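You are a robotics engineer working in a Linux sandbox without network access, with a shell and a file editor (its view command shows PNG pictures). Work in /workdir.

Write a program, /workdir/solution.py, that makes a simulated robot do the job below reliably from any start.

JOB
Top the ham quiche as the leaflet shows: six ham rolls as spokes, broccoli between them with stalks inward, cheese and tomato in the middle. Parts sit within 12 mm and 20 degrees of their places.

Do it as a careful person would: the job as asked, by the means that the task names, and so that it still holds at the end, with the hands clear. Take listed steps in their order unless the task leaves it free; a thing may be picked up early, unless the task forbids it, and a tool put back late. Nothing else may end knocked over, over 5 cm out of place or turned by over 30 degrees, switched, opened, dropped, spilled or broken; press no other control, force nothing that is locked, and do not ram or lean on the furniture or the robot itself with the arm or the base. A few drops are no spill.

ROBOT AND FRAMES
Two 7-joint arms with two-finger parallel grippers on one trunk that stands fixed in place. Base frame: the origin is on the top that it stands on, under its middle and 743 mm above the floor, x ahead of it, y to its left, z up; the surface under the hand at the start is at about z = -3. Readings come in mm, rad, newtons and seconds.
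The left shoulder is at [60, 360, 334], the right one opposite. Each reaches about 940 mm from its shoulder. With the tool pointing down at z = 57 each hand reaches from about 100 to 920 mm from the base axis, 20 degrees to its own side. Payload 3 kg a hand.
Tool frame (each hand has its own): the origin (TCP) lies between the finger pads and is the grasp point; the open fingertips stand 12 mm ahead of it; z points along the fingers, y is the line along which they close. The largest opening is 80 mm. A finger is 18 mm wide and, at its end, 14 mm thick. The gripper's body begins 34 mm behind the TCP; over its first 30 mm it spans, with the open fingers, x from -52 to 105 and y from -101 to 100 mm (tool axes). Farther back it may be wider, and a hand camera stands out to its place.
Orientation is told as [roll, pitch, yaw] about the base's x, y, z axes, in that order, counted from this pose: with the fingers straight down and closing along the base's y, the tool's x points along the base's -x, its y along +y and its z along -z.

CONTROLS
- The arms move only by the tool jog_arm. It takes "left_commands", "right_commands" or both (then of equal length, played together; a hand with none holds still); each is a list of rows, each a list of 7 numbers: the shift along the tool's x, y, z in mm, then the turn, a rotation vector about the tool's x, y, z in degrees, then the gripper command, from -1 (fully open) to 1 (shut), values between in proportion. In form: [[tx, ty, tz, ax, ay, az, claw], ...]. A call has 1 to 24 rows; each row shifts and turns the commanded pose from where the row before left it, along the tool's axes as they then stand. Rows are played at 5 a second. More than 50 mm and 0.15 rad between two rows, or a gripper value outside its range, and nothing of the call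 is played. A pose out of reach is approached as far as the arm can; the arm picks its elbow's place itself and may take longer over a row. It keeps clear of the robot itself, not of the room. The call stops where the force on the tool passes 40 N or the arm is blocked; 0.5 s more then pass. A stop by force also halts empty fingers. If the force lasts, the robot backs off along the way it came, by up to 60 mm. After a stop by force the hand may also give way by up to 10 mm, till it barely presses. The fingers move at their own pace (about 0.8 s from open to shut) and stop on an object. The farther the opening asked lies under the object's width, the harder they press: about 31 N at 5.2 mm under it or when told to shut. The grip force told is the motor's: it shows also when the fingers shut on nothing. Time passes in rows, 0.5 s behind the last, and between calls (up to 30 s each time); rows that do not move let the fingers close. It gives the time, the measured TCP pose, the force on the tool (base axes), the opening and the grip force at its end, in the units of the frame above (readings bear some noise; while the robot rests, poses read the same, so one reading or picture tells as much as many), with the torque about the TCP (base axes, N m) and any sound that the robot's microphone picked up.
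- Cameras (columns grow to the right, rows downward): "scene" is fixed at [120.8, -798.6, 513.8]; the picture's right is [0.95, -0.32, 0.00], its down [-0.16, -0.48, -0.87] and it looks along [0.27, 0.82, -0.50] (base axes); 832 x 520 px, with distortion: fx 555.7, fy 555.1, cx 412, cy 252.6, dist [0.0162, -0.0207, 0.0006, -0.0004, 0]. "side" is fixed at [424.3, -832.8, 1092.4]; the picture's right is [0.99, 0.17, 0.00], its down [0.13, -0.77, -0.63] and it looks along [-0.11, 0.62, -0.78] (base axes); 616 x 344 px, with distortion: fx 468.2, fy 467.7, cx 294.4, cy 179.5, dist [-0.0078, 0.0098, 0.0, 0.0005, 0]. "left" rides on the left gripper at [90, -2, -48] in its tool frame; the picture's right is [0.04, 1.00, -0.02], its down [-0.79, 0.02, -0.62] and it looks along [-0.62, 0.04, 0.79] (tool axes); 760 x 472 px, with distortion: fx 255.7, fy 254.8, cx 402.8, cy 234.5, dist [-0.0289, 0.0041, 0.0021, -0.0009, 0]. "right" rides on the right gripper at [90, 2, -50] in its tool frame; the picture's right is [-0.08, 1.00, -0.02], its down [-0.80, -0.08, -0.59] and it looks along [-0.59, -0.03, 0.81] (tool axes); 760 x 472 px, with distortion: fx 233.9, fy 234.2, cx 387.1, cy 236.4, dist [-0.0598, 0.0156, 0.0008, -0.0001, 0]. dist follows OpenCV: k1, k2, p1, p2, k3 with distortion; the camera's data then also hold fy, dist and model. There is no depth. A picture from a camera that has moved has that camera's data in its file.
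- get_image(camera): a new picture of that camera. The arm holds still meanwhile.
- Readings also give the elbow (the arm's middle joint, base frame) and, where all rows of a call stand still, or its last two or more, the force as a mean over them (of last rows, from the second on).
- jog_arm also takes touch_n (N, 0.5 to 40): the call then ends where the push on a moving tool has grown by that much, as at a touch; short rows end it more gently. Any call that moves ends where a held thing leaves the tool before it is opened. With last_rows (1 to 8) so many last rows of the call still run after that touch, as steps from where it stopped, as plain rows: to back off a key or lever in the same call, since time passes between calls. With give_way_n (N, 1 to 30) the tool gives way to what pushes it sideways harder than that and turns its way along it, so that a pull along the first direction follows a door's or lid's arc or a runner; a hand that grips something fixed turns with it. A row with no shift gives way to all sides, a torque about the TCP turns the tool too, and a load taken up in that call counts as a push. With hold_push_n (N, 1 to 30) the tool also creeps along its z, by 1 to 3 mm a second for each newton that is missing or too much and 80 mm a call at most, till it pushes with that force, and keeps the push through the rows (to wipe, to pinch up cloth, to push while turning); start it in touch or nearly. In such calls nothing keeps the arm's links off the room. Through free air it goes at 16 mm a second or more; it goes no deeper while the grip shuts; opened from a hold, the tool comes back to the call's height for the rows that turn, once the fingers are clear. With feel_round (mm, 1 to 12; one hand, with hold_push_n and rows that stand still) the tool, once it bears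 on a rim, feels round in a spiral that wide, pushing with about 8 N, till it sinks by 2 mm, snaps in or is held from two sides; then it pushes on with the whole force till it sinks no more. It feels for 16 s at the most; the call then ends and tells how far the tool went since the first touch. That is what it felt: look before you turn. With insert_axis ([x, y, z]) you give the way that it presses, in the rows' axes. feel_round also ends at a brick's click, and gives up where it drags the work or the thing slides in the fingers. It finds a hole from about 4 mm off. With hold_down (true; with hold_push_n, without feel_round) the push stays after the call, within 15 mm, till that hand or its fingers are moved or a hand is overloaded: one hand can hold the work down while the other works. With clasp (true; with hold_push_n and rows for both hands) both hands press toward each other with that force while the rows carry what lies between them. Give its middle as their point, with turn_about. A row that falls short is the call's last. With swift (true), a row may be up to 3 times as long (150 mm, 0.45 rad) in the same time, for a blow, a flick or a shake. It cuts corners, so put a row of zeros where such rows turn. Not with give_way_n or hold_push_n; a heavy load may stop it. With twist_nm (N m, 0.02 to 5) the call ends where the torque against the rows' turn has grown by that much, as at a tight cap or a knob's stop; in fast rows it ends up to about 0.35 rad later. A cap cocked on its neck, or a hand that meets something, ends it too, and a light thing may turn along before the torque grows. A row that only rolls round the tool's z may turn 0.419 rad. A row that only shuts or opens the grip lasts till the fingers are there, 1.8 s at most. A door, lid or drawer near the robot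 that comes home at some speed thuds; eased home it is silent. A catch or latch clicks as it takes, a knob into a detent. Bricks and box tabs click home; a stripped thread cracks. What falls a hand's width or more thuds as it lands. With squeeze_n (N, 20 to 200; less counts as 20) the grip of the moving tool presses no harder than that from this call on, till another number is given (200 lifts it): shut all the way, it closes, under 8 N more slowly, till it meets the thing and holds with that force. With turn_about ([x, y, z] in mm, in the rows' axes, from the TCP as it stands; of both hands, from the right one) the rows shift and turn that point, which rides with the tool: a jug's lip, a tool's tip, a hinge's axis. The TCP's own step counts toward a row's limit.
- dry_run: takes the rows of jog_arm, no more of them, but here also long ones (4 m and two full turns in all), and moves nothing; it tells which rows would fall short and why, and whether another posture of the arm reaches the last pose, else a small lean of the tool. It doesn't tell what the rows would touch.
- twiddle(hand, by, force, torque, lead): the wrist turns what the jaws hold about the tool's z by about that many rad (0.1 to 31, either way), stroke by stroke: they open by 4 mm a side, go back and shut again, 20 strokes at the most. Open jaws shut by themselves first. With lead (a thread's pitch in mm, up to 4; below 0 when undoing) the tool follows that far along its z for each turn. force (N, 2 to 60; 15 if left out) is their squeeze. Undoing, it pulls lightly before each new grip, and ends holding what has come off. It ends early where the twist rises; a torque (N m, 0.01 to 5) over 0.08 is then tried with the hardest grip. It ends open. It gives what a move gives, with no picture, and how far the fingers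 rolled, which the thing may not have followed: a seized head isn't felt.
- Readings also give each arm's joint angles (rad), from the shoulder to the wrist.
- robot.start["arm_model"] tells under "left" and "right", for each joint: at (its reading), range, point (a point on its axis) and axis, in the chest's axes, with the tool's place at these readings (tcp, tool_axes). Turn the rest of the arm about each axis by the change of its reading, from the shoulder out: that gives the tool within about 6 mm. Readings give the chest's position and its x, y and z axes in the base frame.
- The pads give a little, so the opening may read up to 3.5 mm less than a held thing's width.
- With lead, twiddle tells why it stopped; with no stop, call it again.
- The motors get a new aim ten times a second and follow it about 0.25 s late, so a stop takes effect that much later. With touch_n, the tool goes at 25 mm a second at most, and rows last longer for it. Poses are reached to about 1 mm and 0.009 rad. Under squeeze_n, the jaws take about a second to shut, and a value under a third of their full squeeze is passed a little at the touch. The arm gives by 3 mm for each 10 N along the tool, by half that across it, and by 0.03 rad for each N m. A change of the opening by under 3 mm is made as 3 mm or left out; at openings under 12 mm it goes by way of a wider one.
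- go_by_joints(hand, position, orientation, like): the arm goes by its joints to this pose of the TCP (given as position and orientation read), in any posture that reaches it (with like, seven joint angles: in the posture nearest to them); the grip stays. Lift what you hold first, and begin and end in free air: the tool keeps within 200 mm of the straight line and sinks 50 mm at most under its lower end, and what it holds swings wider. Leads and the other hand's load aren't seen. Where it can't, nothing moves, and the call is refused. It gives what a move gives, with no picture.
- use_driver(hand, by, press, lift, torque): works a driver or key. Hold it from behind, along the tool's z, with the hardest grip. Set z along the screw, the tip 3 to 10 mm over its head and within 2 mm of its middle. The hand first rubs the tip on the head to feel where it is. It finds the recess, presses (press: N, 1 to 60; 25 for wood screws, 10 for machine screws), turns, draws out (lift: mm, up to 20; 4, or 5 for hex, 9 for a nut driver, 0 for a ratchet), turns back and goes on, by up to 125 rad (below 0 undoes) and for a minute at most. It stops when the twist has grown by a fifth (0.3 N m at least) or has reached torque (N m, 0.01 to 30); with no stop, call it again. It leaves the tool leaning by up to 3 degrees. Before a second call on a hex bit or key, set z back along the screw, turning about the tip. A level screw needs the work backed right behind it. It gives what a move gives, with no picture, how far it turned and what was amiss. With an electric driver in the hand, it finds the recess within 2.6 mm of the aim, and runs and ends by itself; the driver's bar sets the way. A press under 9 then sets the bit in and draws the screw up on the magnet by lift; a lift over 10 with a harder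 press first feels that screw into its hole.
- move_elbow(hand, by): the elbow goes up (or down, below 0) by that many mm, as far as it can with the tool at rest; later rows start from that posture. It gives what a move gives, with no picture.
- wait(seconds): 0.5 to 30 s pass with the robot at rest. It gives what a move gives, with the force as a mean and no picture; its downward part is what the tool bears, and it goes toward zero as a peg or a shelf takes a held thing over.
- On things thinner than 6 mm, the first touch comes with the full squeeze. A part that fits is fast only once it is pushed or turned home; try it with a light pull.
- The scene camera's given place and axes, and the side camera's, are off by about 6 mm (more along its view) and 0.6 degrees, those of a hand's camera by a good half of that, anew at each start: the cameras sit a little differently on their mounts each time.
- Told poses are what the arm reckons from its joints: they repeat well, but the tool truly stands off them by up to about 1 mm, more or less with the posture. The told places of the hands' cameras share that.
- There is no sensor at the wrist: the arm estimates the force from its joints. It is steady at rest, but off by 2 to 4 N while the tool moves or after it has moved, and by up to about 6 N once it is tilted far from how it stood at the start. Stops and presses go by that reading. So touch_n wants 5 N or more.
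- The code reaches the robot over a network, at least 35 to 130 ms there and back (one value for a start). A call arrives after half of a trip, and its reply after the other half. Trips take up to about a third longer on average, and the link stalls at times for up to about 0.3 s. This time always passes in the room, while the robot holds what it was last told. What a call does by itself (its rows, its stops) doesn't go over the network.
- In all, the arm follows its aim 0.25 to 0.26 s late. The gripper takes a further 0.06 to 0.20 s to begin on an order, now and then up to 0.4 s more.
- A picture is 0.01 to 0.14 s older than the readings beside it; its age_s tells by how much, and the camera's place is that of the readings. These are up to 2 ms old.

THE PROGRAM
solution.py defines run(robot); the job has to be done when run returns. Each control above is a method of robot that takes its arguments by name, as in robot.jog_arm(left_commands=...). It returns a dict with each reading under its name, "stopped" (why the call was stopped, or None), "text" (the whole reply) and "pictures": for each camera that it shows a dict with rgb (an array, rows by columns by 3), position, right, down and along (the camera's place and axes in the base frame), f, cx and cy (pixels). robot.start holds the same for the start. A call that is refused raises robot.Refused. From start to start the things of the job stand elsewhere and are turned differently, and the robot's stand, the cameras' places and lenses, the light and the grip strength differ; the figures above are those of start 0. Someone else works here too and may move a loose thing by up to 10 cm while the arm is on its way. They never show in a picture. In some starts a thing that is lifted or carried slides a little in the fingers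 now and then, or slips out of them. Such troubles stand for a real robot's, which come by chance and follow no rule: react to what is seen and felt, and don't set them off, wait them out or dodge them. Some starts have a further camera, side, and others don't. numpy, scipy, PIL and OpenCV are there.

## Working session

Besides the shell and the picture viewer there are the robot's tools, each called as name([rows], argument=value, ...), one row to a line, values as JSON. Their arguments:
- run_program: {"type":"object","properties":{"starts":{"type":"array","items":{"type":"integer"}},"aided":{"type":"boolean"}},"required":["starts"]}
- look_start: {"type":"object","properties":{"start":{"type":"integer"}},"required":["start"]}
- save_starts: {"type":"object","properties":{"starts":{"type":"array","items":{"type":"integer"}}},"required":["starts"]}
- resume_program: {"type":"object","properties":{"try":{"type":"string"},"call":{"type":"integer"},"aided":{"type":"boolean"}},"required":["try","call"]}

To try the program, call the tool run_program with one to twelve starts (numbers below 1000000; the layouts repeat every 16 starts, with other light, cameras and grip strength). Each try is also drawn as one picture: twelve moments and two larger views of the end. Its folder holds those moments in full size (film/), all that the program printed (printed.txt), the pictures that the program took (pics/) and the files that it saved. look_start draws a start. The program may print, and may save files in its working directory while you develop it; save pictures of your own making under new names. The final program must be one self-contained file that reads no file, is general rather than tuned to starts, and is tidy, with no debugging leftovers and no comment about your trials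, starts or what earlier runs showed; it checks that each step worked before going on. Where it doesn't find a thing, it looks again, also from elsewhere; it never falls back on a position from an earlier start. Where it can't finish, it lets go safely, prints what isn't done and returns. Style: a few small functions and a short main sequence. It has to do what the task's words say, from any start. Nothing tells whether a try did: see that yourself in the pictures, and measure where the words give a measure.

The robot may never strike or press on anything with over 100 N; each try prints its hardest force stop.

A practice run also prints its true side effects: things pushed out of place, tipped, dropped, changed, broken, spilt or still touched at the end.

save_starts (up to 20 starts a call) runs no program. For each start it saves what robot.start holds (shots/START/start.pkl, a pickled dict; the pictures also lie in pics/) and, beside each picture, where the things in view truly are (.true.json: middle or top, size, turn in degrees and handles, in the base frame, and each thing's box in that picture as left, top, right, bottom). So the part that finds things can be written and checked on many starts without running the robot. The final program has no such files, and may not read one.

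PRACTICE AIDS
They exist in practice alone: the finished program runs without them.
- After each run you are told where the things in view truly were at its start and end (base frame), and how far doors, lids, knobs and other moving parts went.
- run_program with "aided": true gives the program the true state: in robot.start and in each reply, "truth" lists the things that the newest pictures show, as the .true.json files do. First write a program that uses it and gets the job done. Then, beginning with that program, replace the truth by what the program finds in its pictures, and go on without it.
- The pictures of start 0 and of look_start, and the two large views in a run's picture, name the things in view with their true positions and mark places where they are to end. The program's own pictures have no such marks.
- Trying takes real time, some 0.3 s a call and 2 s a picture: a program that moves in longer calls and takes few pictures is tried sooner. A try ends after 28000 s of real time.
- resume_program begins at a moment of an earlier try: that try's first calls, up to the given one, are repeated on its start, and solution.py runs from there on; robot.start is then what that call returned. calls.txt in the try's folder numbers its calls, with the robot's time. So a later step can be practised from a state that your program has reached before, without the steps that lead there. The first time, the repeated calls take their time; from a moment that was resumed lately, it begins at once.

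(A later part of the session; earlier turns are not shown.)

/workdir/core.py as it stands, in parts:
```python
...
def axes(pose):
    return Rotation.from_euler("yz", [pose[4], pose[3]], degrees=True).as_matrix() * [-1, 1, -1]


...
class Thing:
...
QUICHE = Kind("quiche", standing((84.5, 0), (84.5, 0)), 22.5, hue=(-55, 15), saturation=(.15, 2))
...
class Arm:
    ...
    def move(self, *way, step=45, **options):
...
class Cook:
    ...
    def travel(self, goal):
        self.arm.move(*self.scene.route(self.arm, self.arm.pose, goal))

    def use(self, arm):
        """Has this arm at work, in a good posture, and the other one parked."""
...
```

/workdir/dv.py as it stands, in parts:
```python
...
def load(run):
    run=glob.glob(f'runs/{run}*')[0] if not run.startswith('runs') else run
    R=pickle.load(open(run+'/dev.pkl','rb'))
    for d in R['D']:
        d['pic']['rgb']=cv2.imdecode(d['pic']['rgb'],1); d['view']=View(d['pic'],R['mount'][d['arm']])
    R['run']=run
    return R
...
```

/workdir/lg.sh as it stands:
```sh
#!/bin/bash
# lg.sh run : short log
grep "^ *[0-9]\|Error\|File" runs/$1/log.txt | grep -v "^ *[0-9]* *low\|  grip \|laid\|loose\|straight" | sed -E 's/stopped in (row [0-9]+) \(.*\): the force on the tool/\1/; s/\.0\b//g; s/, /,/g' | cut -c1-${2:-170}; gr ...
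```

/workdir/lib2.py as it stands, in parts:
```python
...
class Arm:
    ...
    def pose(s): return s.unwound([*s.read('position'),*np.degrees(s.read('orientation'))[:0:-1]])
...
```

```bash
cd /workdir && python3 -c "
import pickle,numpy as np
L=pickle.load(open('layouts.pkl','rb'))
print(L[0][0]); print(sorted({t['name'] for k in L for t in L[k]}))
seen=set()
for k in sorted(L,key=lambda k:k%16):
    if k%16 in seen: continue
    seen.add(k%16)
    o=[]
    for t in sorted(L[k],key=lambda t:t['name']):
        n=t.get('name'); p=t.get('centre')
        if p is None: continue
        s={'ham roll':'h','broccoli floret':'b','goat cheese round':'c','cherry tomato half':'t','ham quiche':'Q'}.get(n.rstrip(' 0123456789'),n[:12])
        o.append('%s(%d,%d;%d)'%(s,p[0],p[1],t.get('yaw',0)))
    print('L%d'%(k%16),' '.join(o))
" | cut -c1-700
```

```text
{'name': 'ham quiche', 'centre': [319.0, 38.0, 21.0], 'size': [234.0, 234.0, 47.0], 'yaw': -94.0, 'tilt': 0, 'foot_top_z': [-3.0, 44.0]}
['broccoli floret', 'brunch leaflet', 'cherry tomato half', 'floret plate', 'goat cheese round', 'ham board', 'ham quiche', 'ham roll', 'quiche leaflet', 'small jam pot', 'small juice bottle', 'small salt pot', 'window handle']
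L0 b(218,446;-37) b(256,342;97) b(291,257;-69) b(348,337;173) b(340,272;31) b(311,192;-21) t(193,-373;-118) floret plate(316,312;-87) c(371,-354;-142) ham board(331,-270;-76) Q(319,38;-94) h(281,-192;-155) h(286,-252;-172) h(290,-299;171) h(356,-150;-159) h(367,-205;83) h(359,-263;172) quiche leafl(583,21;-88) small jam po(269,694;93) small juice (349,701;93) window handl(795,-437;0)
L1 b(408,410;77) b(342,388;-164) b(358,323;-69) b(464,376;136) b(423,344;-89) b(432,278;46) t(166,-210;115) floret plate(410,354;-104) c(247,-302;82) ham board(245,-200;-106) Q(367,87;-104) h(218,-96;103) h(210,-156;-3) h(203,-224;121) h(320,-131;-63) h(290,-165;121) h(274,-245;-133) quiche leafl(620,104;-102) window handl(683,-464;0)
L2 b(279,236;85) b(222,211;-103) b(272,134;-121) b(329,257;-149) b(341,192;16) b(316,132;17) t(210,-316;-105) floret plate(299,188;-91) c(274,-488;160) ham board(342,-387;-89) Q(342,-118;-76) h(307,-287;-177) h(282,-353;-165) h(309,-398;177) h(391,-296;175) h(375,-346;-94) h(376,-396;-169) quiche leafl(607,-89;-90)
L3 b(190,167;-73) b(233,123;95) b(247,73;3) b(249,195;-176) b(278,159;-42) b(329,114;-15) t(232,-375;-164) floret plate(263,141;-59) c(498,-428;-56) ham board(401,-426;-71) Q(361,-116;-79) h(319,-362;-159) h(343,-398;34) h(341,-454;24) h(429,-308;-13) h(438,-367;21) h(451,-427;-71) quiche leafl(604,-74;-76)
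L4 b(287,344;105) b(190,360;-58) b(277,241;138) b(381,483;-64) b(352,305;-28) b(330,246;135) t(231,-306;146) floret plate(312,291;-84) c(311,-432;-46) ham board(336,-281;-84) Q(321,-19;-103) h(291,-187;157) h(298,-242;3) h(284,-297;-162) h(369,-183;-53) h(388,-231;16) h(380,-297;-123) quiche leafl(599,88;-87) small juice (332,690;96)
L5 b(313,499;-68) b(265,434;45) b(270,385;16) b(388,480;106) b(376,400;88) b(336,363;-172) t(58,-72;-63) floret plate(325,436;-100) c(10,-243;-159) ham board(147,-143;-104) Q(272,147;-123) h(127,-57;-25) h(120,-104;-15) h(90,-153;-10) h(211,-51;157) h(209,-106;10) h(184,-168;50) quiche leafl(498,68;-104) window handl(565,-439;0)
L6 b(202,446;123) b(314,353;-79) b(313,258;178) b(393,339;86) b(393,289;49) b(367,246;-80) t(205,-358;158) floret plate(345,317;-103) c(321,-332;-66) ham board(251,-267;-93) Q(335,27;-102) h(213,-170;-142) h(210,-222;168) h(196,-260;-2) h(299,-174;-68) h(296,-226;-178) h(294,-287;67) quiche leafl(565,10;-94)
L7 b(129,158;-152) b(187,85;83) b(223,206;159) b(207,171;-176) b(242,126;-64) b(64,212;-93) brunch leafl(318,757;-76) t(210,-456;116) floret plate(195,160;-78) c(263,-537;137) ham board(318,-411;-81) Q(247,-143;-67) h(261,-323;-128) h(284,-373;-116) h(284,-437;-171) h(356,-309;-1) h(340,-360;123) h(353,-418;179) quiche leafl(529,-161;-86) small juice (148,539;104)
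L8 b(280,240;-66) b(164,246;66) b(313,62;135) b(320,270;-44) b(273,195;-153) b(336,125;-100) t(239,-369;-59) floret plate(303,196;-81) c(338,-515;-57) ham board(394,-385;-66) Q(339,-104;-82) h(315,-306;-145) h(321,-388;90) h(371,-415;-153) h(394,-275;-105) h(422,-334;11) h(446,-388;-31) quiche leafl(607,-67;-80) small juice (302,595;99)
L9 b(404,526;-177) b(329,388;20) b(349,345;163) b(391,443;56) b(432,387;94) b(414,324;-107) t(237,-241;-174) floret plate(399,372;-102) c(286,-310;42) ham board(252,-192;-101) Q(362,74;-89) h(222,-105;-14) h(224,-156;-26) h(180,-195;157) h(317,-121;-18) h(304,-176;24) h(299,-222;161) quiche leafl(586,-1;-105) small salt p(383,775;78)
L10 b(217,241;71) b(202,172;-20) b(218,110;-66) b(301,246;111) b(279,50;-53) b(314,136;124) t(210,-394;-79) floret plate(258,180;-79) c(407,-513;32) ham board(358,-400;-89) Q(320,-100;-59) h(309,-292;168) h(321,-356;120) h(325,-422;2) h(413,-317;0) h(408,-363;-27) h(402,-427;20) quiche leafl(577,-85;-77) small juice (241,579;101)
L11 b(281,516;-146) b(298,458;-134) b(303,379;-72) b(379,499;135) b(341,457;-131) b(377,384;57) t(286,-214;60) floret plate(328,446;-93) c(373,-206;-113) ham board(320,-135;-88) Q(331,143;175) h(305,-29;-135) h(276,-93;-176) h(275,-168;45) h(368,-46;-63) h(347,-97;163) h(375,-138;22) quiche leafl(588,140;-90) small jam po(304,828;91)
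L12 b(160,242;110) b(286,191;56) b(275,117;59) b(357,240;-134) b(352,163;103) b(332,118;178) t(223,-420;51) floret plate(304,187;-95) c(355,-527;126) ham board(337,-400;-82) Q(321,-125;7) h(291,-322;17) h(287,-363;12) h(272,-414;-17) h(361,-300;-23) h(367,-370;173) h(407,-406;12) quiche leafl(571,-50;-83) small juice (308,581;96)
L13 b(175,406;64) b(280,334;133) b(277,252;-11) b(367,332;172) b(374,275;37) b(334,235;33) t(216,-352;-96) floret plate(324,289;-100) c(359,-418;143) ham board(300,-273;-86) Q(304,5;-102) h(263,-174;-164) h(260,-223;-5) h(238,-290;-27) h(350,-175;-168) h(348,-226;-6) h(332,-297;-44) quiche leafl(578,7;-89) small juice (347,702;92)
L14 b(268,347;-127) b(153,504;47) b(267,271;157) b(341,371;121) b(308,303;-71) b(316,240;161) t(154,-267;-131) floret plate(305,318;-88) c(365,-375;-19) ham board(287,-223;-91) Q(305,48;-84) h(262,-127;-179) h(245,-179;101) h(240,-239;-176) h(319,-103;-33) h(304,-172;160) h(333,-251;152) quiche leafl(567,6;-88) small juice (336,744;92)
L15 b(308,480;-137) b(209,566;-92) b(273,403;-63) b(358,505;115) b(347,450;40) b(340,378;-122) t(181,-93;-57) floret plate(327,441;-90) c(393,-269;133) ham board(324,-176;-92) Q(348,104;-70) h(282,-71;49) h(295,-132;169) h(286,-187;107) h(371,-83;-130) h(386,-125;-128) h(354,-183;169) quiche leafl(586,141;-85) small jam po(289,825;91)
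```

```bash
cd /workdir && grep -h "TROUBLE" runs/02[14]_*/log.txt | cut -c1-170; grep -B3 -A3 "TROUBLE" runs/024_start27/log.txt runs/024_start8/log.txt -h | grep -v "loose\|laid" | cut -c1-200
```

```text
  545 TROUBLE in put the quiche is not where it was 
  646 TROUBLE in jog stopped in row 15 (left hand): the force on the tool changed by as muc 
  646 TROUBLE in put the quiche is not where it was 
  734 TROUBLE in pick the fingers missed the ham roll 
  805 TROUBLE in jog stopped in row 6 (left hand): the held thing left the tool 
  933 TROUBLE in put the quiche is not where it was 
 1038 TROUBLE in jog stopped in row 16 (left hand): the force on the tool changed by as muc 
 1038 TROUBLE in put the quiche is not where it was 
 1176 TROUBLE in jog stopped in row 4 (right hand): the held thing left the tool 
 1269 TROUBLE in jog stopped in row 17 (right hand): the force on the tool changed by as mu 
 1269 TROUBLE in put the quiche is not where it was 
 1365 TROUBLE in jog stopped in row 17 (right hand): the force on the tool changed by as mu 
 1365 TROUBLE in put the quiche is not where it was 
 1513 TROUBLE in jog stopped in row 16 (right hand): the force on the tool changed by as mu 
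 1513 TROUBLE in put the quiche is not where it was 
  325 TROUBLE in jog stopped in row 18 (right hand): the force on the tool changed by as mu 
  414 TROUBLE in jog stopped in row 18 (right hand): the force on the tool changed by as mu 
  730 TROUBLE in jog stopped in row 16 (right hand): the force on the tool changed by as mu 
  730 TROUBLE in put the quiche is not where it was 
  814 TROUBLE in jog stopped in row 16 (right hand): the force on the tool changed by as mu 
  814 TROUBLE in put the quiche is not where it was 
  899 TROUBLE in jog stopped in row 16 (right hand): the force on the tool changed by as mu 
  899 TROUBLE in put the quiche is not where it was 
 1078 TROUBLE in jog stopped in row 16 (right hand): the force on the tool changed by as mu 
 1078 TROUBLE in put the quiche is not where it was 
 1158 TROUBLE in jog stopped in row 17 (right hand): the force on the tool changed by as mu 
 1158 TROUBLE in put the quiche is not where it was 
 1249 TROUBLE in jog stopped in row 16 (left hand): the force on the tool changed by as muc 
 1249 TROUBLE in put the quiche is not where it was 
 1353 TROUBLE in jog stopped in row 17 (left hand): the force on the tool changed by as muc 
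 1353 TROUBLE in put the quiche is not where it was 
 1456 TROUBLE in jog stopped in row 15 (left hand): the force on the tool changed by as muc 
 1456 TROUBLE in put the quiche is not where it was 
 1560 TROUBLE in jog stopped in row 17 (left hand): the force on the tool changed by as muc 
 1560 TROUBLE in put the quiche is not where it was 
 1703 TROUBLE in put the quiche is not where it was 
 1828 TROUBLE in jog stopped in row 16 (left hand): the force on the tool changed by as muc 
 1828 TROUBLE in put the quiche is not where it was 
 1912 TROUBLE in put the quiche is not where it was 
 2018 TROUBLE in jog stopped in row 16 (left hand): the force on the tool changed by as muc 
 2018 TROUBLE in put the quiche is not where it was 
 2112 TROUBLE in jog stopped in row 16 (left hand): the force on the tool changed by as muc 
 2112 TROUBLE in put the quiche is not where it was 
 2264 TROUBLE in jog stopped in row 17 (right hand): the force on the tool changed by as mu 
 2264 TROUBLE in put the quiche is not where it was 
 2349 TROUBLE in put the quiche is not where it was 
  286 TROUBLE in jog stopped in row 5 (left hand): the force on the tool changed by as much 
  460 TROUBLE in jog stopped in row 24 (right hand): the held thing left the tool 
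  537 TROUBLE in jog stopped in row 1 (right hand): the held thing left the tool 
  611 TROUBLE in jog stopped in row 16 (left hand): the force on the tool changed by as muc 
 1004 TROUBLE in jog stopped in row 16 (right hand): the force on the tool changed by as mu 
 1004 TROUBLE in put the quiche is not where it was 
  163 TROUBLE in jog stopped in row 7 (right hand): the force on the tool changed by as muc 
  556 TROUBLE in jog stopped in row 16 (left hand): the force on the tool changed by as muc 
  556 TROUBLE in put the quiche is not where it was 
  837 TROUBLE in put the quiche is not where it was 
  927 TROUBLE in jog stopped in row 16 (right hand): the force on the tool changed by as mu 
  927 TROUBLE in put the quiche is not where it was 
 1014 TROUBLE in jog stopped in row 16 (right hand): the force on the tool changed by as mu 
 1014 TROUBLE in put the quiche is not where it was 
 1145 TROUBLE in put the quiche is not where it was 
 1230 TROUBLE in put the quiche is not where it was 
 1321 TROUBLE in put the quiche is not where it was 
 1417 TROUBLE in put the quiche is not where it was 
 1518 TROUBLE in jog stopped in row 1 (left hand): the force on the tool passed its limit a 
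 1620 TROUBLE in jog stopped in row 17 (left hand): the force on the tool changed by as muc 
 1620 TROUBLE in put the quiche is not where it was 
 1737 TROUBLE in put the quiche is not where it was 
 1837 TROUBLE in jog stopped in row 14 (right hand): the force on the tool changed by as mu 
  360 TROUBLE in pick the fingers missed the broccoli floret 
  554 TROUBLE in put the quiche is not where it was 
  670 TROUBLE in jog stopped in row 16 (right hand): the force on the tool changed by as mu 
  670 TROUBLE in put the quiche is not where it was 
  756 TROUBLE in put the quiche is not where it was 
  888 TROUBLE in jog stopped in row 17 (right hand): the force on the tool changed by as mu 
  888 TROUBLE in put the quiche is not where it was 
  969 TROUBLE in put the quiche is not where it was 
 1096 TROUBLE in jog stopped in row 15 (right hand): the force on the tool changed by as mu 
 1096 TROUBLE in put the quiche is not where it was 
 1181 TROUBLE in jog stopped in row 15 (right hand): the force on the tool changed by as mu 
 1181 TROUBLE in put the quiche is not where it was 
 1251 TROUBLE in jog stopped in row 14 (right hand): the held thing left the tool 
 1379 TROUBLE in jog stopped in row 16 (right hand): the force on the tool changed by as mu 
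 1379 TROUBLE in put the quiche is not where it was 
 1471 TROUBLE in put the quiche is not where it was 
 1554 TROUBLE in put the quiche is not where it was 
 1641 TROUBLE in put the quiche is not where it was 
 1730 TROUBLE in put the quiche is not where it was 
  384 TROUBLE in pick the fingers missed the broccoli floret 
  781 TROUBLE in jog stopped in row 17 (right hand): the force on the tool changed by as mu 
  781 TROUBLE in put the quiche is not where it was 
  867 TROUBLE in jog stopped in row 17 (right hand): the force on the tool changed by as mu 
  867 TROUBLE in put the quiche is not where it was 
  945 TROUBLE in put the quiche is not where it was 
 1059 TROUBLE in jog stopped in row 17 (left hand): the force on the tool changed by as muc 
 1059 TROUBLE in put the quiche is not where it was 
 1160 TROUBLE in jog stopped in row 17 (left hand): the force on the tool changed by as muc 
 1160 TROUBLE in put the quiche is not where it was 
 1258 TROUBLE in jog stopped in row 17 (right hand): the force on the tool changed by as mu 
 1258 TROUBLE in put the quiche is not where it was 
 1337 TROUBLE in jog stopped in row 16 (right hand): the force on the tool changed by as mu 
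 1337 TROUBLE in put the quiche is not where it was 
 1469 TROUBLE in put the quiche is not where it was 
 1558 TROUBLE in jog stopped in row 16 (right hand): the force on the tool changed by as mu 
 1558 TROUBLE in put the quiche is not where it was 
 1639 TROUBLE in put the quiche is not where it was 
 1717 TROUBLE in put the quiche is not where it was 
 1811 TROUBLE in put the quiche is not where it was 
  503 TROUBLE in pick the fingers got no proper hold of the broccoli floret 
  574 TROUBLE in pick the fingers got no proper hold of the broccoli floret 
  168 TROUBLE in pick the fingers got no proper hold of the cheese round 
  884 TROUBLE in jog stopped in row 1 (left hand): the held thing left the tool 
  430 TROUBLE in pick the fingers got no proper hold of the broccoli floret 
  525 TROUBLE in pick the fingers got no proper hold of the broccoli floret 
  445 TROUBLE in jog stopped in row 16 (left hand): the force on the tool changed by as muc 
  511 TROUBLE in jog stopped in row 15 (left hand): the force on the tool changed by as muc 
  439 TROUBLE in jog the left arm fell short ([363.0, 495.0, 18.0, 115.0, 0.0], [362.0, 495.0, 39.0, 115.0, 1.0], [2.26, -0.23, -2.87, 2.85, -0.69, 0.09, 2.08], "left joi
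  598 TROUBLE in pick the fingers got no proper hold of the ham roll 
  331 TROUBLE in jog stopped in row 18 (right hand): the force on the tool changed by as mu 
  424 TROUBLE in jog stopped in row 16 (right hand): the force on the tool changed by as mu 
  655 TROUBLE in jog stopped in row 18 (left hand): the force on the tool changed by as muc 
  822 TROUBLE in jog stopped in row 10 (right hand): the force on the tool changed by as mu 
  974 TROUBLE in jog stopped in row 12 (right hand): the force on the tool changed by as mu 
 1094 TROUBLE in jog stopped in row 8 (right hand): the force on the tool changed by as muc 
 1102 TROUBLE in jog stopped in row 17 (right hand): the force on the tool changed by as mu 
  294 TROUBLE in jog stopped in row 7 (left hand): the held thing left the tool 
  449 TROUBLE in pick the fingers got no proper hold of the broccoli floret 
  786 TROUBLE in pick the fingers got no proper hold of the ham roll 
  170 TROUBLE in jog stopped in row 14 (right hand): the force on the tool changed by as mu 
  273 TROUBLE in pick the fingers got no proper hold of the broccoli floret 
  401 TROUBLE in pick the fingers got no proper hold of the broccoli floret 
  467 TROUBLE in pick the fingers got no proper hold of the broccoli floret 
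  306 plan left b[377.8,383.3,9.8]57(0.74) 3 targets False 0 dry runs 0s every row is in reach
  317   straight [-0.4, -0.8, -0.5, 2.5, -0.4, 1.4, 0.4] 315.1 [0.1, -0.8, -0.0, 2.6, 0.0, 1.4, 0.1] None
  317 MOVE call 197 right b[377.8,383.3,9.8]57(0.74) (8.5, -48, 5) (180, 30, 5) room 1.8 -> [398.0, 150.0, 57.0, 132.0, 30.0] room 4.1
  331 TROUBLE in jog stopped in row 18 (right hand): the force on the tool changed by as mu 
  347   straight [-0.6, -0.8, -0.4, 2.5, -0.3, 1.3, 0.3] 345.2 [0.1, -0.8, 0.0, 2.6, 0.0, 1.4, 0.1] None
--
  399 plan left b[377.6,383.6,9.8]58(0.73) 3 targets False 0 dry runs 0s every row is in reach
  410   straight [-0.5, -0.8, -0.4, 2.5, -0.3, 1.3, 0.3] 407.9 [0.1, -0.8, 0.0, 2.6, 0.0, 1.4, 0.1] None
  410 MOVE call 251 right b[377.6,383.6,9.8]58(0.73) (8.5, -48, 5) (180, 20, 5) room 1.6 -> [398.0, 149.0, 57.0, 132.0, 20.0] room 3.4
  424 TROUBLE in jog stopped in row 16 (right hand): the force on the tool changed by as mu 
  439   straight [-0.6, -0.8, -0.4, 2.5, -0.3, 1.4, 0.3] 437.2 [0.1, -0.8, 0.0, 2.6, 0.0, 1.4, 0.1] None
--
  628 MOVE call 363 left b[281.5,516.5,9.8]212(0.67) (0, 90, 0) (0, 48, 2.5) room 4.3 -> [298.0, 446.0, 20.0, 360.0, 48.0] room 8.0
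  640   low [284.1, 512.7, 19.0, 304.0, 48.0] err [0.2, -0.7, 1.0] F [0.3, -0.8, 0.7] w 44.8 0.1 J [-0.8, 0.4, 0.5, 2.7, -1.3, 1.0, 0.0]
  641   grip 0.0 35.0 17.9
  655 TROUBLE in jog stopped in row 18 (left hand): the force on the tool changed by as muc 
  655   low [297.6, 445.9, 20.0, 360.0, 48.0] err [-0.0, -0.2, -0.1] F [-1.4, -1.5, 0.7] w 34.2 17.4 J [-0.7, 0.4, 0.4, 2.6, -0.4, 1.0, 0.1]
--
  810   straight [0.1, -1.1, -0.8, 2.5, -0.7, 1.6, 0.7] 808.3 [0.1, -0.8, 0.0, 2.6, 0.0, 1.4, 0.1] None
  810 MOVE call 459 right h[276.3,-92.3,15.3]5(0.85) (0, 0, 0) (180, 0, 5) room 9.4 -> [332.0, 199.0, 54.0, 450.0, 0.0] room 7.3
  822 TROUBLE in jog stopped in row 10 (right hand): the force on the tool changed by as mu 
  878   straight [0.1, -0.0, 0.8, 2.5, 0.0, 0.6, 0.9] 875.4 [0.1, -0.0, 0.8, 2.5, 0.0, 0.6, 0.9] None
--
  949 MOVE call 539 right h[375.8,-137.6,15.3]23(0.87) (0, 0, 0) (0, 0, 5) room 24.1 -> [379.0, 116.0, 54.0, 510.0, 0.0] room 6.9
  960   low [375.8, -137.6, 24.9, 23.7, 0.0] err [-0.4, 0.3, 0.1] F [-0.9, -0.1, -0.3] w 33.0 0.0 J [0.6, 0.3, -0.0, 2.7, 0.1, 0.1, 0.2]
  961   grip 15.3 17.2 8.8
  974 TROUBLE in jog stopped in row 12 (right hand): the force on the tool changed by as mu 
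  986   low [376.0, -137.3, 24.4, 23.7, 0.0] err [-0.5, 0.3, 0.8] F [1.5, 1.9, -0.8] w 17.2 9.7 J [0.6, 0.3, 0.0, 2.7, -0.0, 0.1, 0.2]
--
 1074 MOVE call 609 right h[305.0,-28.0,15.3]45(0.83) (0, 0, 0) (0, 0, 5) room 14.6 -> [282.0, 116.0, 54.0, 390.0, 0.0] room 6.2
 1085   low [305.1, -27.7, 24.9, 45.0, 0.0] err [-0.6, -0.0, -0.0] F [-1.5, 0.6, -0.1] w 32.8 0.0 J [0.7, 0.4, 0.1, 2.6, -0.3, 0.2, 0.4]
 1086   grip 15.3 17.5 7.1
 1094 TROUBLE in jog stopped in row 8 (right hand): the force on the tool changed by as muc 
 1102 TROUBLE in jog stopped in row 17 (right hand): the force on the tool changed by as mu 
 1102   low [305.4, -27.6, 22.4, 45.0, 0.0] err [-0.2, -0.1, 2.4] F [-1.2, 0.4, -0.6] w 17.5 7.4 J [0.7, 0.4, 0.2, 2.6, -0.4, 0.2, 0.4]
--
  119 MOVE call 122 right c[338.9,-516.5,15.0]0(0.89) (0, 30, 0) (0, 0, 2.5) room 30.0 -> [340.0, -103.0, 41.0, 90.0, 0.0] room 29.6
  159   low [339.9, -515.4, 23.6, 30.0, 0.0] err [0.3, -0.0, 0.1] F [-0.2, 0.0, 2.0] w 56.0 0.2 J [-0.5, 0.3, 0.0, 2.9, 0.2, -0.0, -1.2]
  160   grip 39.0 40.8 8.0
  170 TROUBLE in jog stopped in row 14 (right hand): the force on the tool changed by as mu 
  170   low [340.2, -103.5, 41.3, 90.0, 0.0] err [-0.3, -0.3, 7.5] F [0.2, 0.6, -0.1] w 40.8 7.7 J [0.4, 0.2, 0.2, 2.8, -0.3, 0.2, -0.6]
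--
  260 MOVE call 177 left b[319.7,270.6,11.2]316(0.81) (11, 0, 0) (0, 30, 5) room 2.8 -> [263.0, -104.0, 50.0, 180.0, 30.0] room 4.4
  272   low [329.9, 261.0, 23.1, 316.8, 30.0] err [0.4, 0.7, 0.1] F [-0.8, 0.1, 0.8] w 32.0 0.0 J [0.9, 0.3, -0.5, 2.7, 0.0, 0.6, -0.3]
  273 TROUBLE in pick the fingers got no proper hold of the broccoli floret 
  321 plan left b[308.9,280.4,11.3]331(0.77) 4 targets False 0 dry runs 0s every row is in reach
--
  389   straight [0.1, -1.2, -0.8, 2.5, -0.7, 1.7, 0.7] 386.6 [0.1, -0.8, 0.0, 2.6, 0.0, 1.4, 0.1] None
  389 MOVE call 246 left b[308.9,280.4,11.3]331(0.77) (0, 104, 5) (180, 40, 2.5) room 3.4 -> [274.0, 224.0, 22.0, 314.0, 40.0] room 11.3
  400   low [306.5, 271.9, 20.8, 615.2, 40.0] err [1.1, -0.8, -0.3] F [-0.2, 1.4, 0.5] w 42.0 0.1 J [0.5, 0.3, 0.0, 2.8, -1.2, 0.7, -0.1]
  401 TROUBLE in pick the fingers got no proper hold of the broccoli floret 
  455   straight [0.1, 0.0, 0.8, 2.5, -0.0, 0.6, 1.0] 453.2 [0.1, 0.0, 0.8, 2.5, 0.0, 0.6, 0.9] None
  455 MOVE call 290 left b[303.8,284.6,11.2]329(0.76) (8.5, -30, 4) (0, 48, 5) room 2.8 -> [262.0, -100.0, 60.0, 150.0, 48.0] room 3.4
  466   low [315.0, 272.7, 22.8, 299.2, 48.0] err [0.0, -0.0, 0.8] F [-1.4, 0.2, 1.6] w 30.0 0.0 J [0.0, 0.4, 0.4, 2.6, -0.7, 1.1, 0.1]
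  467 TROUBLE in pick the fingers got no proper hold of the broccoli floret 
  520   straight [-0.6, -0.4, 1.6, 2.5, 0.6, 0.7, 0.5] 517.2 [0.7, 0.0, 0.2, 2.5, 0.0, 0.6, 0.9] None
```

```bash
cd /workdir && ./lg.sh 024_start7 200 | tail -22; tail -3 runs/024_start7/dry.txt | cut -c1-500; ls runs/024_start7; sed -n 200,203p runs/024_start7/calls.txt | cut -c1-300
```

```text
  421 MOVE call 234 right b[207.9,170.4,6.3]184(0.78) (5,0,0) (180,30,2.5) room 12.1 -> [279,-200,39,480,30] room 5.4
  460 SLIDE call 251
  492 slid True
  559 plan right b[63.6,211.1,2.3]265(0.77) 1 targets False 0 dry runs 0s every row is in reach
  559 plan right b[63.6,211.1,2.3]265(0.77) 1 targets False 0 dry runs 0s every row is in reach
  559 plan right b[63.6,211.1,2.3]265(0.77) 156 targets True 11 dry runs 0s 
  559 MOVE call 312 right b[63.6,211.1,2.3]265(0.77) (5,0,0) (180,-15,2.5) room 4.6 -> [202,176,16,480,-15] room 18.3
  655 MOVE call 366 left b[197.3,183.3,6.3]298(0.65) (5,0,0) (0,20,2.5) room 16.8 -> [176,-144,39,180,20] room 5.5
  693 MOVE call 385 left h[260.3,-323.8,11.8]53(0.90) (0,0,0) (180,0,5) room 8.2 -> [246,-88,51,270,0] room 6.6
  730 MOVE call 402 left h[283,-372.6,11.8]64(0.84) (0,0,0) (180,0,5) room 15.8 -> [246,-200,51,630,0] room 6.2
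  774 MOVE call 422 right h[285.2,-436,11.8]10(0.88) (0,0,0) (0,20,5) room 20.4 -> [296,-114,53,30,20] room 6
  786 TROUBLE in pick the fingers got no proper hold of the ham roll 
  841 MOVE call 470 right h[296.9,-497.6,11.8]174(0.89) (0,0,0) (180,10,5) room 26.4 -> [296,-114,52,390,10] room 5.9
  872 MOVE call 486 right h[340.1,-360.3,11.8]123(0.87) (0,0,0) (180,10,5) room 15.1 -> [296,-172,49,690,10] room 3.1
  903 plan right h[353.6,-417.6,11.8]-1(0.88) 2 targets False 0 dry runs 0s every row is in reach
  903 plan right h[357.1,-309.5,11.8]-0(0.89) 2 targets False 0 dry runs 0s every row is in reach
  913 MOVE call 505 left h[357.1,-309.5,11.8]-0(0.89) (0,0,0) (0,0,5) room 14.6 -> [198,-171,51,210,0] room 5.4
  967 plan right h[353.6,-417.6,11.8]-1(0.88) 1 targets False 0 dry runs 0s every row is in reach
  967 plan right h[353.6,-417.6,11.8]-1(0.88) 1 targets False 0 dry runs 0s every row is in reach
  967 MOVE call 529 right h[353.6,-417.6,11.8]-1(0.88) (0,0,0) (0,0,5) room 30 -> [233,147,16,120,0] room 30
 1172 END real 1534s cpu 214s
 1163 laid [246.4, -143.2] c0:1.3,-1.0,0 b240:1.3,-0.1,-1 b300:4.3,-0.6,-1 b180:2.5,1.1,-1 b60:2.2,-0.4,1 b0:5.4,1.1,-0 b120:3.1,0.7,-1 h90:3.3,1.1,0 h330:3.6,0.1,-1 h270:4.5,-0.3,0 h210:2.8,-1.3,-2 h30:3.0,-0.1,1
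309 18 ('right', [63.0, 207.0, 10.0, 445.0, 10.0], [235.0, 179.0, 15.0, 480.0, 10.0]) right hand would fall short: row 8, 9, 10, 11 (row 8: the arm would meet the other arm; short by 119.0 mm and 0.105 rad; another posture of the arm reaches the last pose)
310 18 ('right', [63.0, 207.0, 10.0, 445.0, 10.0], [235.0, 144.0, 15.0, 480.0, 10.0]) right hand would fall short: row 8, 9, 10, 11 (row 8: the arm would meet the other arm; short by 119.0 mm and 0.105 rad; another posture of the arm reaches the last pose)
311 18 ('right', [63.0, 207.0, 10.0, 445.0, 10.0], [235.0, 109.0, 15.0, 480.0, 10.0]) right hand would fall short: row 8, 9, 10, 11 (row 8: the arm would meet the other arm; short by 119.0 mm and 0.105 rad; another posture of the arm reaches the last pose)
calls.txt
dev.pkl
dry.txt
film
film.png
log.txt
pics
printed.txt
solution.py
200 340.8 s jog_arm
201 341.8 s jog_arm
202 343.8 s jog_arm
203 349.2 s jog_arm
```

```bash
cd /workdir && tail -32 runs/033_start5/solution.py | cut -c1-220; grep "would fall" runs/033_start5/map.txt | cut -c150-600; python3 -c "
import pickle
L=pickle.load(open('layouts.pkl','rb'))
for k in (5,101):
  for t in L[k]:
    if 'goat' in t['name'] or 'board' in t['name'] or 'cher' in t['name']: print(k,t)
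"
```

```text
    try:
        cook.set_up()
        for kind in 2 * ORDER:  # the second round puts right what was nudged in the first
            if not cook.complete(kind):
                raise Trouble(f"a {kind.name} could not be put in its place")
    finally:
        cook.use(None)


def run(robot):
    try:
        top_quiche(Cook(robot))
        print("The quiche is topped.")
    except (Trouble, robot.Refused) as trouble:
        print(f"Not done: {trouble}")


def run(robot):
    cook=Cook(robot); cook.scene.dishes[QUICHE]=Thing(QUICHE,np.array([272,147,19.])); f=open('map.txt','w')
    for arm in cook.arms: arm.move([*arm.pose[:2], 400, 0, 0])
    for arm in cook.arms: arm.move(arm.ready, arm.parked)
    for arm in cook.arms:
        cook.use(arm); cook.travel(arm.home)
        for at in ((10,-243,16),(190,360,12),(175,406,14),(58,-72,18),(90,-153,22)):
            print(arm.name,at,file=f)
            for pitch in (-25,-12,0,15,30,40,50):
                o=''
                for yaw in range(-180,180,15):
                    t=robot.dry_run(**arm.rows([np.array([*at,yaw,pitch])]))['text']
                    o+='O' if 'every row is in reach' in t else 'p' if 'another posture of the arm reaches' in t else 'l' if 'lean' in t else '.'
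                print('%4d'%pitch,o[:12],o[12:],file=f,flush=True)
        print(t,file=f)
e from here; it does with the tool turned by [0.07, -0.209, 0.14] rad about the base axes)
e last pose)
5 {'name': 'goat cheese round', 'centre': [10.0, -243.0, 8.0], 'size': [42.0, 42.0, 13.0], 'yaw': -159.0, 'tilt': 18, 'foot_top_z': [-8.0, 23.0]}
5 {'name': 'cherry tomato half', 'centre': [58.0, -72.0, 10.0], 'size': [30.0, 29.0, 17.0], 'yaw': -63.0, 'tilt': 30, 'foot_top_z': [-8.0, 28.0]}
5 {'name': 'ham board', 'centre': [147.0, -143.0, 0.0], 'size': [260.0, 190.0, 10.0], 'yaw': -104.0, 'tilt': 0, 'foot_top_z': [-5.0, 5.0]}
101 {'name': 'goat cheese round', 'centre': [10.0, -243.0, 8.0], 'size': [42.0, 42.0, 13.0], 'yaw': -159.0, 'tilt': 18, 'foot_top_z': [-8.0, 23.0]}
101 {'name': 'cherry tomato half', 'centre': [58.0, -72.0, 10.0], 'size': [30.0, 29.0, 17.0], 'yaw': -63.0, 'tilt': 30, 'foot_top_z': [-8.0, 28.0]}
101 {'name': 'ham board', 'centre': [147.0, -143.0, 0.0], 'size': [260.0, 190.0, 10.0], 'yaw': -104.0, 'tilt': 0, 'foot_top_z': [-5.0, 5.0]}
```

look_start(start=5)

```text
clock: 0.0
left_position: [392.6, 545.0, 247.2]
left_orientation: [0.0, 0.0, 0.0]
left_wrist_force: [0.0, 0.0, 0.0]
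left_torque: [0.0, 0.0, 0.0]
left_grip_width: 80.0
left_grip_force: 0.0
left_joint angles: [-0.539, -0.389, 0.033, 2.716, 0.017, 0.815, -0.52]
left_elbow: [23.8, 334.8, 658.1]
right_position: [659.1, 31.5, 263.6]
right_orientation: [0.0, -0.001, 0.0]
right_wrist_force: [0.0, 0.0, 0.0]
right_torque: [0.0, 0.0, 0.0]
right_grip_width: 80.0
right_grip_force: 0.1
right_joint angles: [0.511, 0.586, 0.089, 1.405, -0.054, 1.152, 0.607]
right_elbow: [269.0, -234.1, 551.9]
chest position: [-0.0, -0.0, 333.9]
chest axes: [[1.0, 0.0001, 0.0], [-0.0001, 1.0, 0.0], [0.0, 0.0, 1.0]]
pictures: runs/035_start5/pics/000_scene.png, runs/035_start5/pics/000_right.png, runs/035_start5/pics/000_left.png, runs/035_start5/pics/000_side.png
```

View /workdir/runs/035_start5/pics/000_side.png

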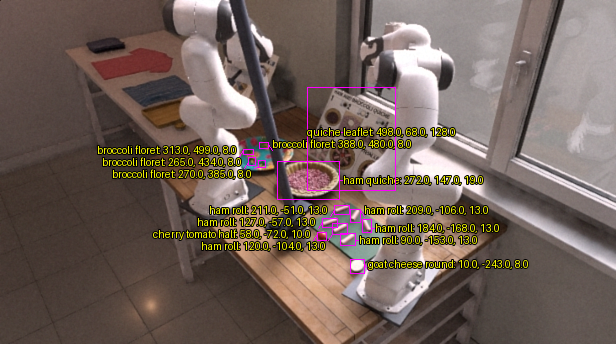

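```bash
cd /workdir && cat core.py > solution.py && cat >> solution.py <<'EOF'


def run(robot):
    cook=Cook(robot); cook.scene.dishes[QUICHE]=Thing(QUICHE,np.array([272,147,19.])); f=open('map.txt','w')
    for arm in cook.arms: arm.move([*arm.pose[:2], 400, 0, 0])
    for arm in cook.arms: arm.move(arm.ready, arm.parked)
    def dry(arm,at,yaw,pitch,roll):
        A=Rotation.from_euler("ZXY",[yaw,roll,pitch],degrees=True).as_matrix()*[-1,1,-1]
        row=np.r_[(np.array(at)-arm.pose[:3])@arm.axes,Rotation.from_matrix(arm.axes.T@A).as_rotvec(degrees=True),-.3].tolist()
        t=robot.dry_run(**{arm.name+'_commands':[row]})['text']
        return 'O' if 'every row is in reach' in t else 'p' if 'another posture of the arm reaches' in t else 'a' if 'other arm' in t else 'b' if 'body' in t else '.'
    for arm in cook.arms:
        cook.use(arm); cook.travel(arm.home)
        try: arm.move([200,-100,120,70,30])
        except Trouble as e: print(e,file=f)
        for at,rolls in (((10,-243,14),(0,)),((10,-243,21),(0,-10,-18,10,18))):
            print(arm.name,at,rolls,'yaw 30..95',file=f)
            for pitch in (36,40,44,48,52,56):
                print('%4d'%pitch,*[''.join(dry(arm,at,yaw,pitch,roll) for yaw in range(30,100,5)) for roll in rolls],file=f,flush=True)
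        if arm.name=='left':
            cook.travel(np.array([330,360,90,0,45.]))
            for at in ((190,360,12),(175,406,17),(180,360,12),(170,360,12)):
                print(arm.name,at,'yaw -80..100',file=f)
                for pitch in (36,40,44,48,52,56):
                    print('%4d'%pitch,''.join(dry(arm,at,yaw,pitch,0) for yaw in range(-80,101,10)),file=f,flush=True)
EOF
```

```text
(no output)
```

run_program(starts=[5], aided=true)

```text
start 5: the program ran to its end; ended at 133 s after 1483 calls; force stops 0; side effects: none; picture: runs/036_start5/film.png
truly, at the start (base frame, mm): ham quiche middle [272.0, 147.0, 19.0], turned -123.0 degrees; broccoli floret middle [313.0, 499.0, 8.0], turned -68.0 degrees; broccoli floret middle [265.0, 434.0, 8.0], turned 45.0 degrees; broccoli floret middle [270.0, 385.0, 8.0], turned 16.0 degrees; broccoli floret middle [388.0, 480.0, 8.0], turned 106.0 degrees; broccoli floret middle [376.0, 400.0, 8.0], turned 88.0 degrees; broccoli floret middle [336.0, 363.0, 8.0], turned -172.0 degrees; ham roll middle [127.0, -57.0, 13.0], turned -25.0 degrees; ham roll middle [120.0, -104.0, 13.0], turned -15.0 degrees; ham roll middle [90.0, -153.0, 13.0], turned -10.0 degrees; ham roll middle [211.0, -51.0, 13.0], turned 157.0 degrees; ham roll middle [209.0, -106.0, 13.0], turned 10.0 degrees; ham roll middle [184.0, -168.0, 13.0], turned 50.0 degrees; goat cheese round middle [10.0, -243.0, 8.0], turned -159.0 degrees; cherry tomato half middle [58.0, -72.0, 10.0], turned -63.0 degrees; quiche leaflet middle [498.0, 68.0, 128.0], turned -104.0 degrees
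truly, at the end (base frame, mm): ham quiche middle [272.0, 147.0, 19.0], turned -123.0 degrees; broccoli floret middle [313.0, 499.0, 8.0], turned -68.0 degrees; broccoli floret middle [265.0, 434.0, 8.0], turned 45.0 degrees; broccoli floret middle [270.0, 385.0, 8.0], turned 16.0 degrees; broccoli floret middle [388.0, 480.0, 8.0], turned 106.0 degrees; broccoli floret middle [376.0, 400.0, 8.0], turned 88.0 degrees; broccoli floret middle [336.0, 363.0, 8.0], turned -172.0 degrees; ham roll middle [127.0, -57.0, 13.0], turned -25.0 degrees; ham roll middle [120.0, -104.0, 13.0], turned -15.0 degrees; ham roll middle [90.0, -153.0, 13.0], turned -10.0 degrees; ham roll middle [211.0, -51.0, 13.0], turned 157.0 degrees; ham roll middle [209.0, -106.0, 13.0], turned 10.0 degrees; ham roll middle [184.0, -168.0, 13.0], turned 50.0 degrees; goat cheese round middle [10.0, -243.0, 8.0], turned -159.0 degrees; cherry tomato half middle [58.0, -72.0, 10.0], turned -63.0 degrees; ham board middle [147.0, -143.0, 0.0], turned -104.0 degrees
truly, parts that move: window handle turns from 0 (shut) to 90 (open) degrees: 0 at the start, 0 to 0 on the way, 0 at the end
```

```bash
cd /workdir && cat runs/036_start5/map.txt
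```

```text
left (10, -243, 14) (0,) yaw 30..95
  36 bbbbbbbbbbbbbb
  40 bbbbbbbbbbbbbb
  44 bbbbbbbbbbbbbb
  48 bbbbbbbbbbbbbb
  52 bbbbbbbbOOOObb
  56 bbbbbbbbOO...b
left (10, -243, 21) (0, -10, -18, 10, 18) yaw 30..95
  36 bbbbbbbbbbbbbb bbbbbbbbbbbbbb bbbbbbbbbbbbbb .bbbbbbbbbbbbb ..bbbbbbbbbbbb
  40 bbbbbbbbbbbbbb bbbbbbbbbbbbbb bbbbbbbbbbbbbb bbbbbbbbbbbbbb .bbbbbbbbbbbbb
  44 bbbbbbbbbbbbbb bbbbbbbbbbbbpb bbbbbbbbbbbbbb bbbbbbbbbbbbbb .bbbbbbbbbbbbb
  48 bbbbbbbbbbbbbb bbbbbbbbbbbbbp bbbbbbbbbbbbbb bbbbbbbbbbbbbb .bbbbbbbbbbbbb
  52 bbbbbbbbbOOObb bbbbbbbbbbbbbb bbbbbbbbbbbbbp bbbbbbbbbbbbbb .bbbbbbbbbbbbb
  56 bbbbbbbbbO...b bbbbbbbbbbbbbb bbbbbbbbb..bbb bbbbbbbbbbO... .bbbbbbbbbb...
left (190, 360, 12) yaw -80..100
  36 bbbbbbbbbbbbbbbbbbb
  40 bbbbbbbbbbbbbbbbbbb
  44 bbbbbbbbbbbbbObbbbb
  48 bbbbOOOOOOOOOObbbbb
  52 bbbbOOOOOOOOOObbbbb
  56 bbbOOOOOOOOOOObbbbb
left (175, 406, 17) yaw -80..100
  36 bb.....bbbbbbbbbbbb
  40 bbbbbbbbbbbbbbbbbbb
  44 bbbbbbbbbbbbbbbbbbb
  48 bbbbbbbbbbObbbbbbbb
  52 bbbbbbbOOOOOOOObbbb
  56 bbbbbbOOOOOOOOOObbb
left (180, 360, 12) yaw -80..100
  36 b.bbbbbbbbbbbbbbbbb
  40 bbbbbbbbbbbbbbbbbbb
  44 bbbbbbbbbbbbbbbbbbb
  48 bbbbbbbbbbbbbbbbbbb
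  52 bbbbbbbbOObbbbbbbbb
  56 bbbbOOOOOOOOObbbbbb
left (170, 360, 12) yaw -80..100
  36 b....bbbbbbbbbbbbbb
  40 bbbbbbbbbbbbbbbbbbb
  44 bbbbbbbbbbbbbbbbbbb
  48 bbbbbbbbbbbbbbbbbbb
  52 bbbbbbbbbbbbbbbbbbb
  56 bbbbbbbbbbbbbbbbbbb
right (10, -243, 14) (0,) yaw 30..95
  36 bbbbbbb..bbbbb
  40 .bbbbb.bbbbbbb
  44 .bbbbbbbbbbbbb
  48 bbbbbbbbbbbbbb
  52 bbbbbbbbOOOObb
  56 bbbbbbbbOOObbb
right (10, -243, 21) (0, -10, -18, 10, 18) yaw 30..95
  36 bbbbbbbb...bbb bbbbbbbbbbbbbb ....bbbbbbb.bb .bbbb........b bbb..b......bb
  40 bbbbbbb..bbbbb ......bbbbbbbb bbbbbbbbbbbbbb bbbb....bbbbbb b.....bbbbbbbb
  44 ...bbbbbbbbbbb bbbbbbbbbbbbpb bbbbbbbbbbbbbb bb...bbbbbbbbb ...bbbbbbbbbbb
  48 bbbbbbbbbbbbbb bbbbbbbbbbbbbp bbbbbbbbbbbbbb bbbbbbbbbbbbbb .bbbbbbbbbbbbb
  52 bbbbbbbbbOOObb bbbbbbbbbbbbbb bbbbbbbbbbbbbp bbbbbbbbbbbbbb bbbbbbbbbbbbbb
  56 bbbbbbbbbOObbb bbbbbbbbbbbbbb bbbbbbbbbbbbbb bbbbbbbbbbOOOb bbbbbbbbbbbbOb
```

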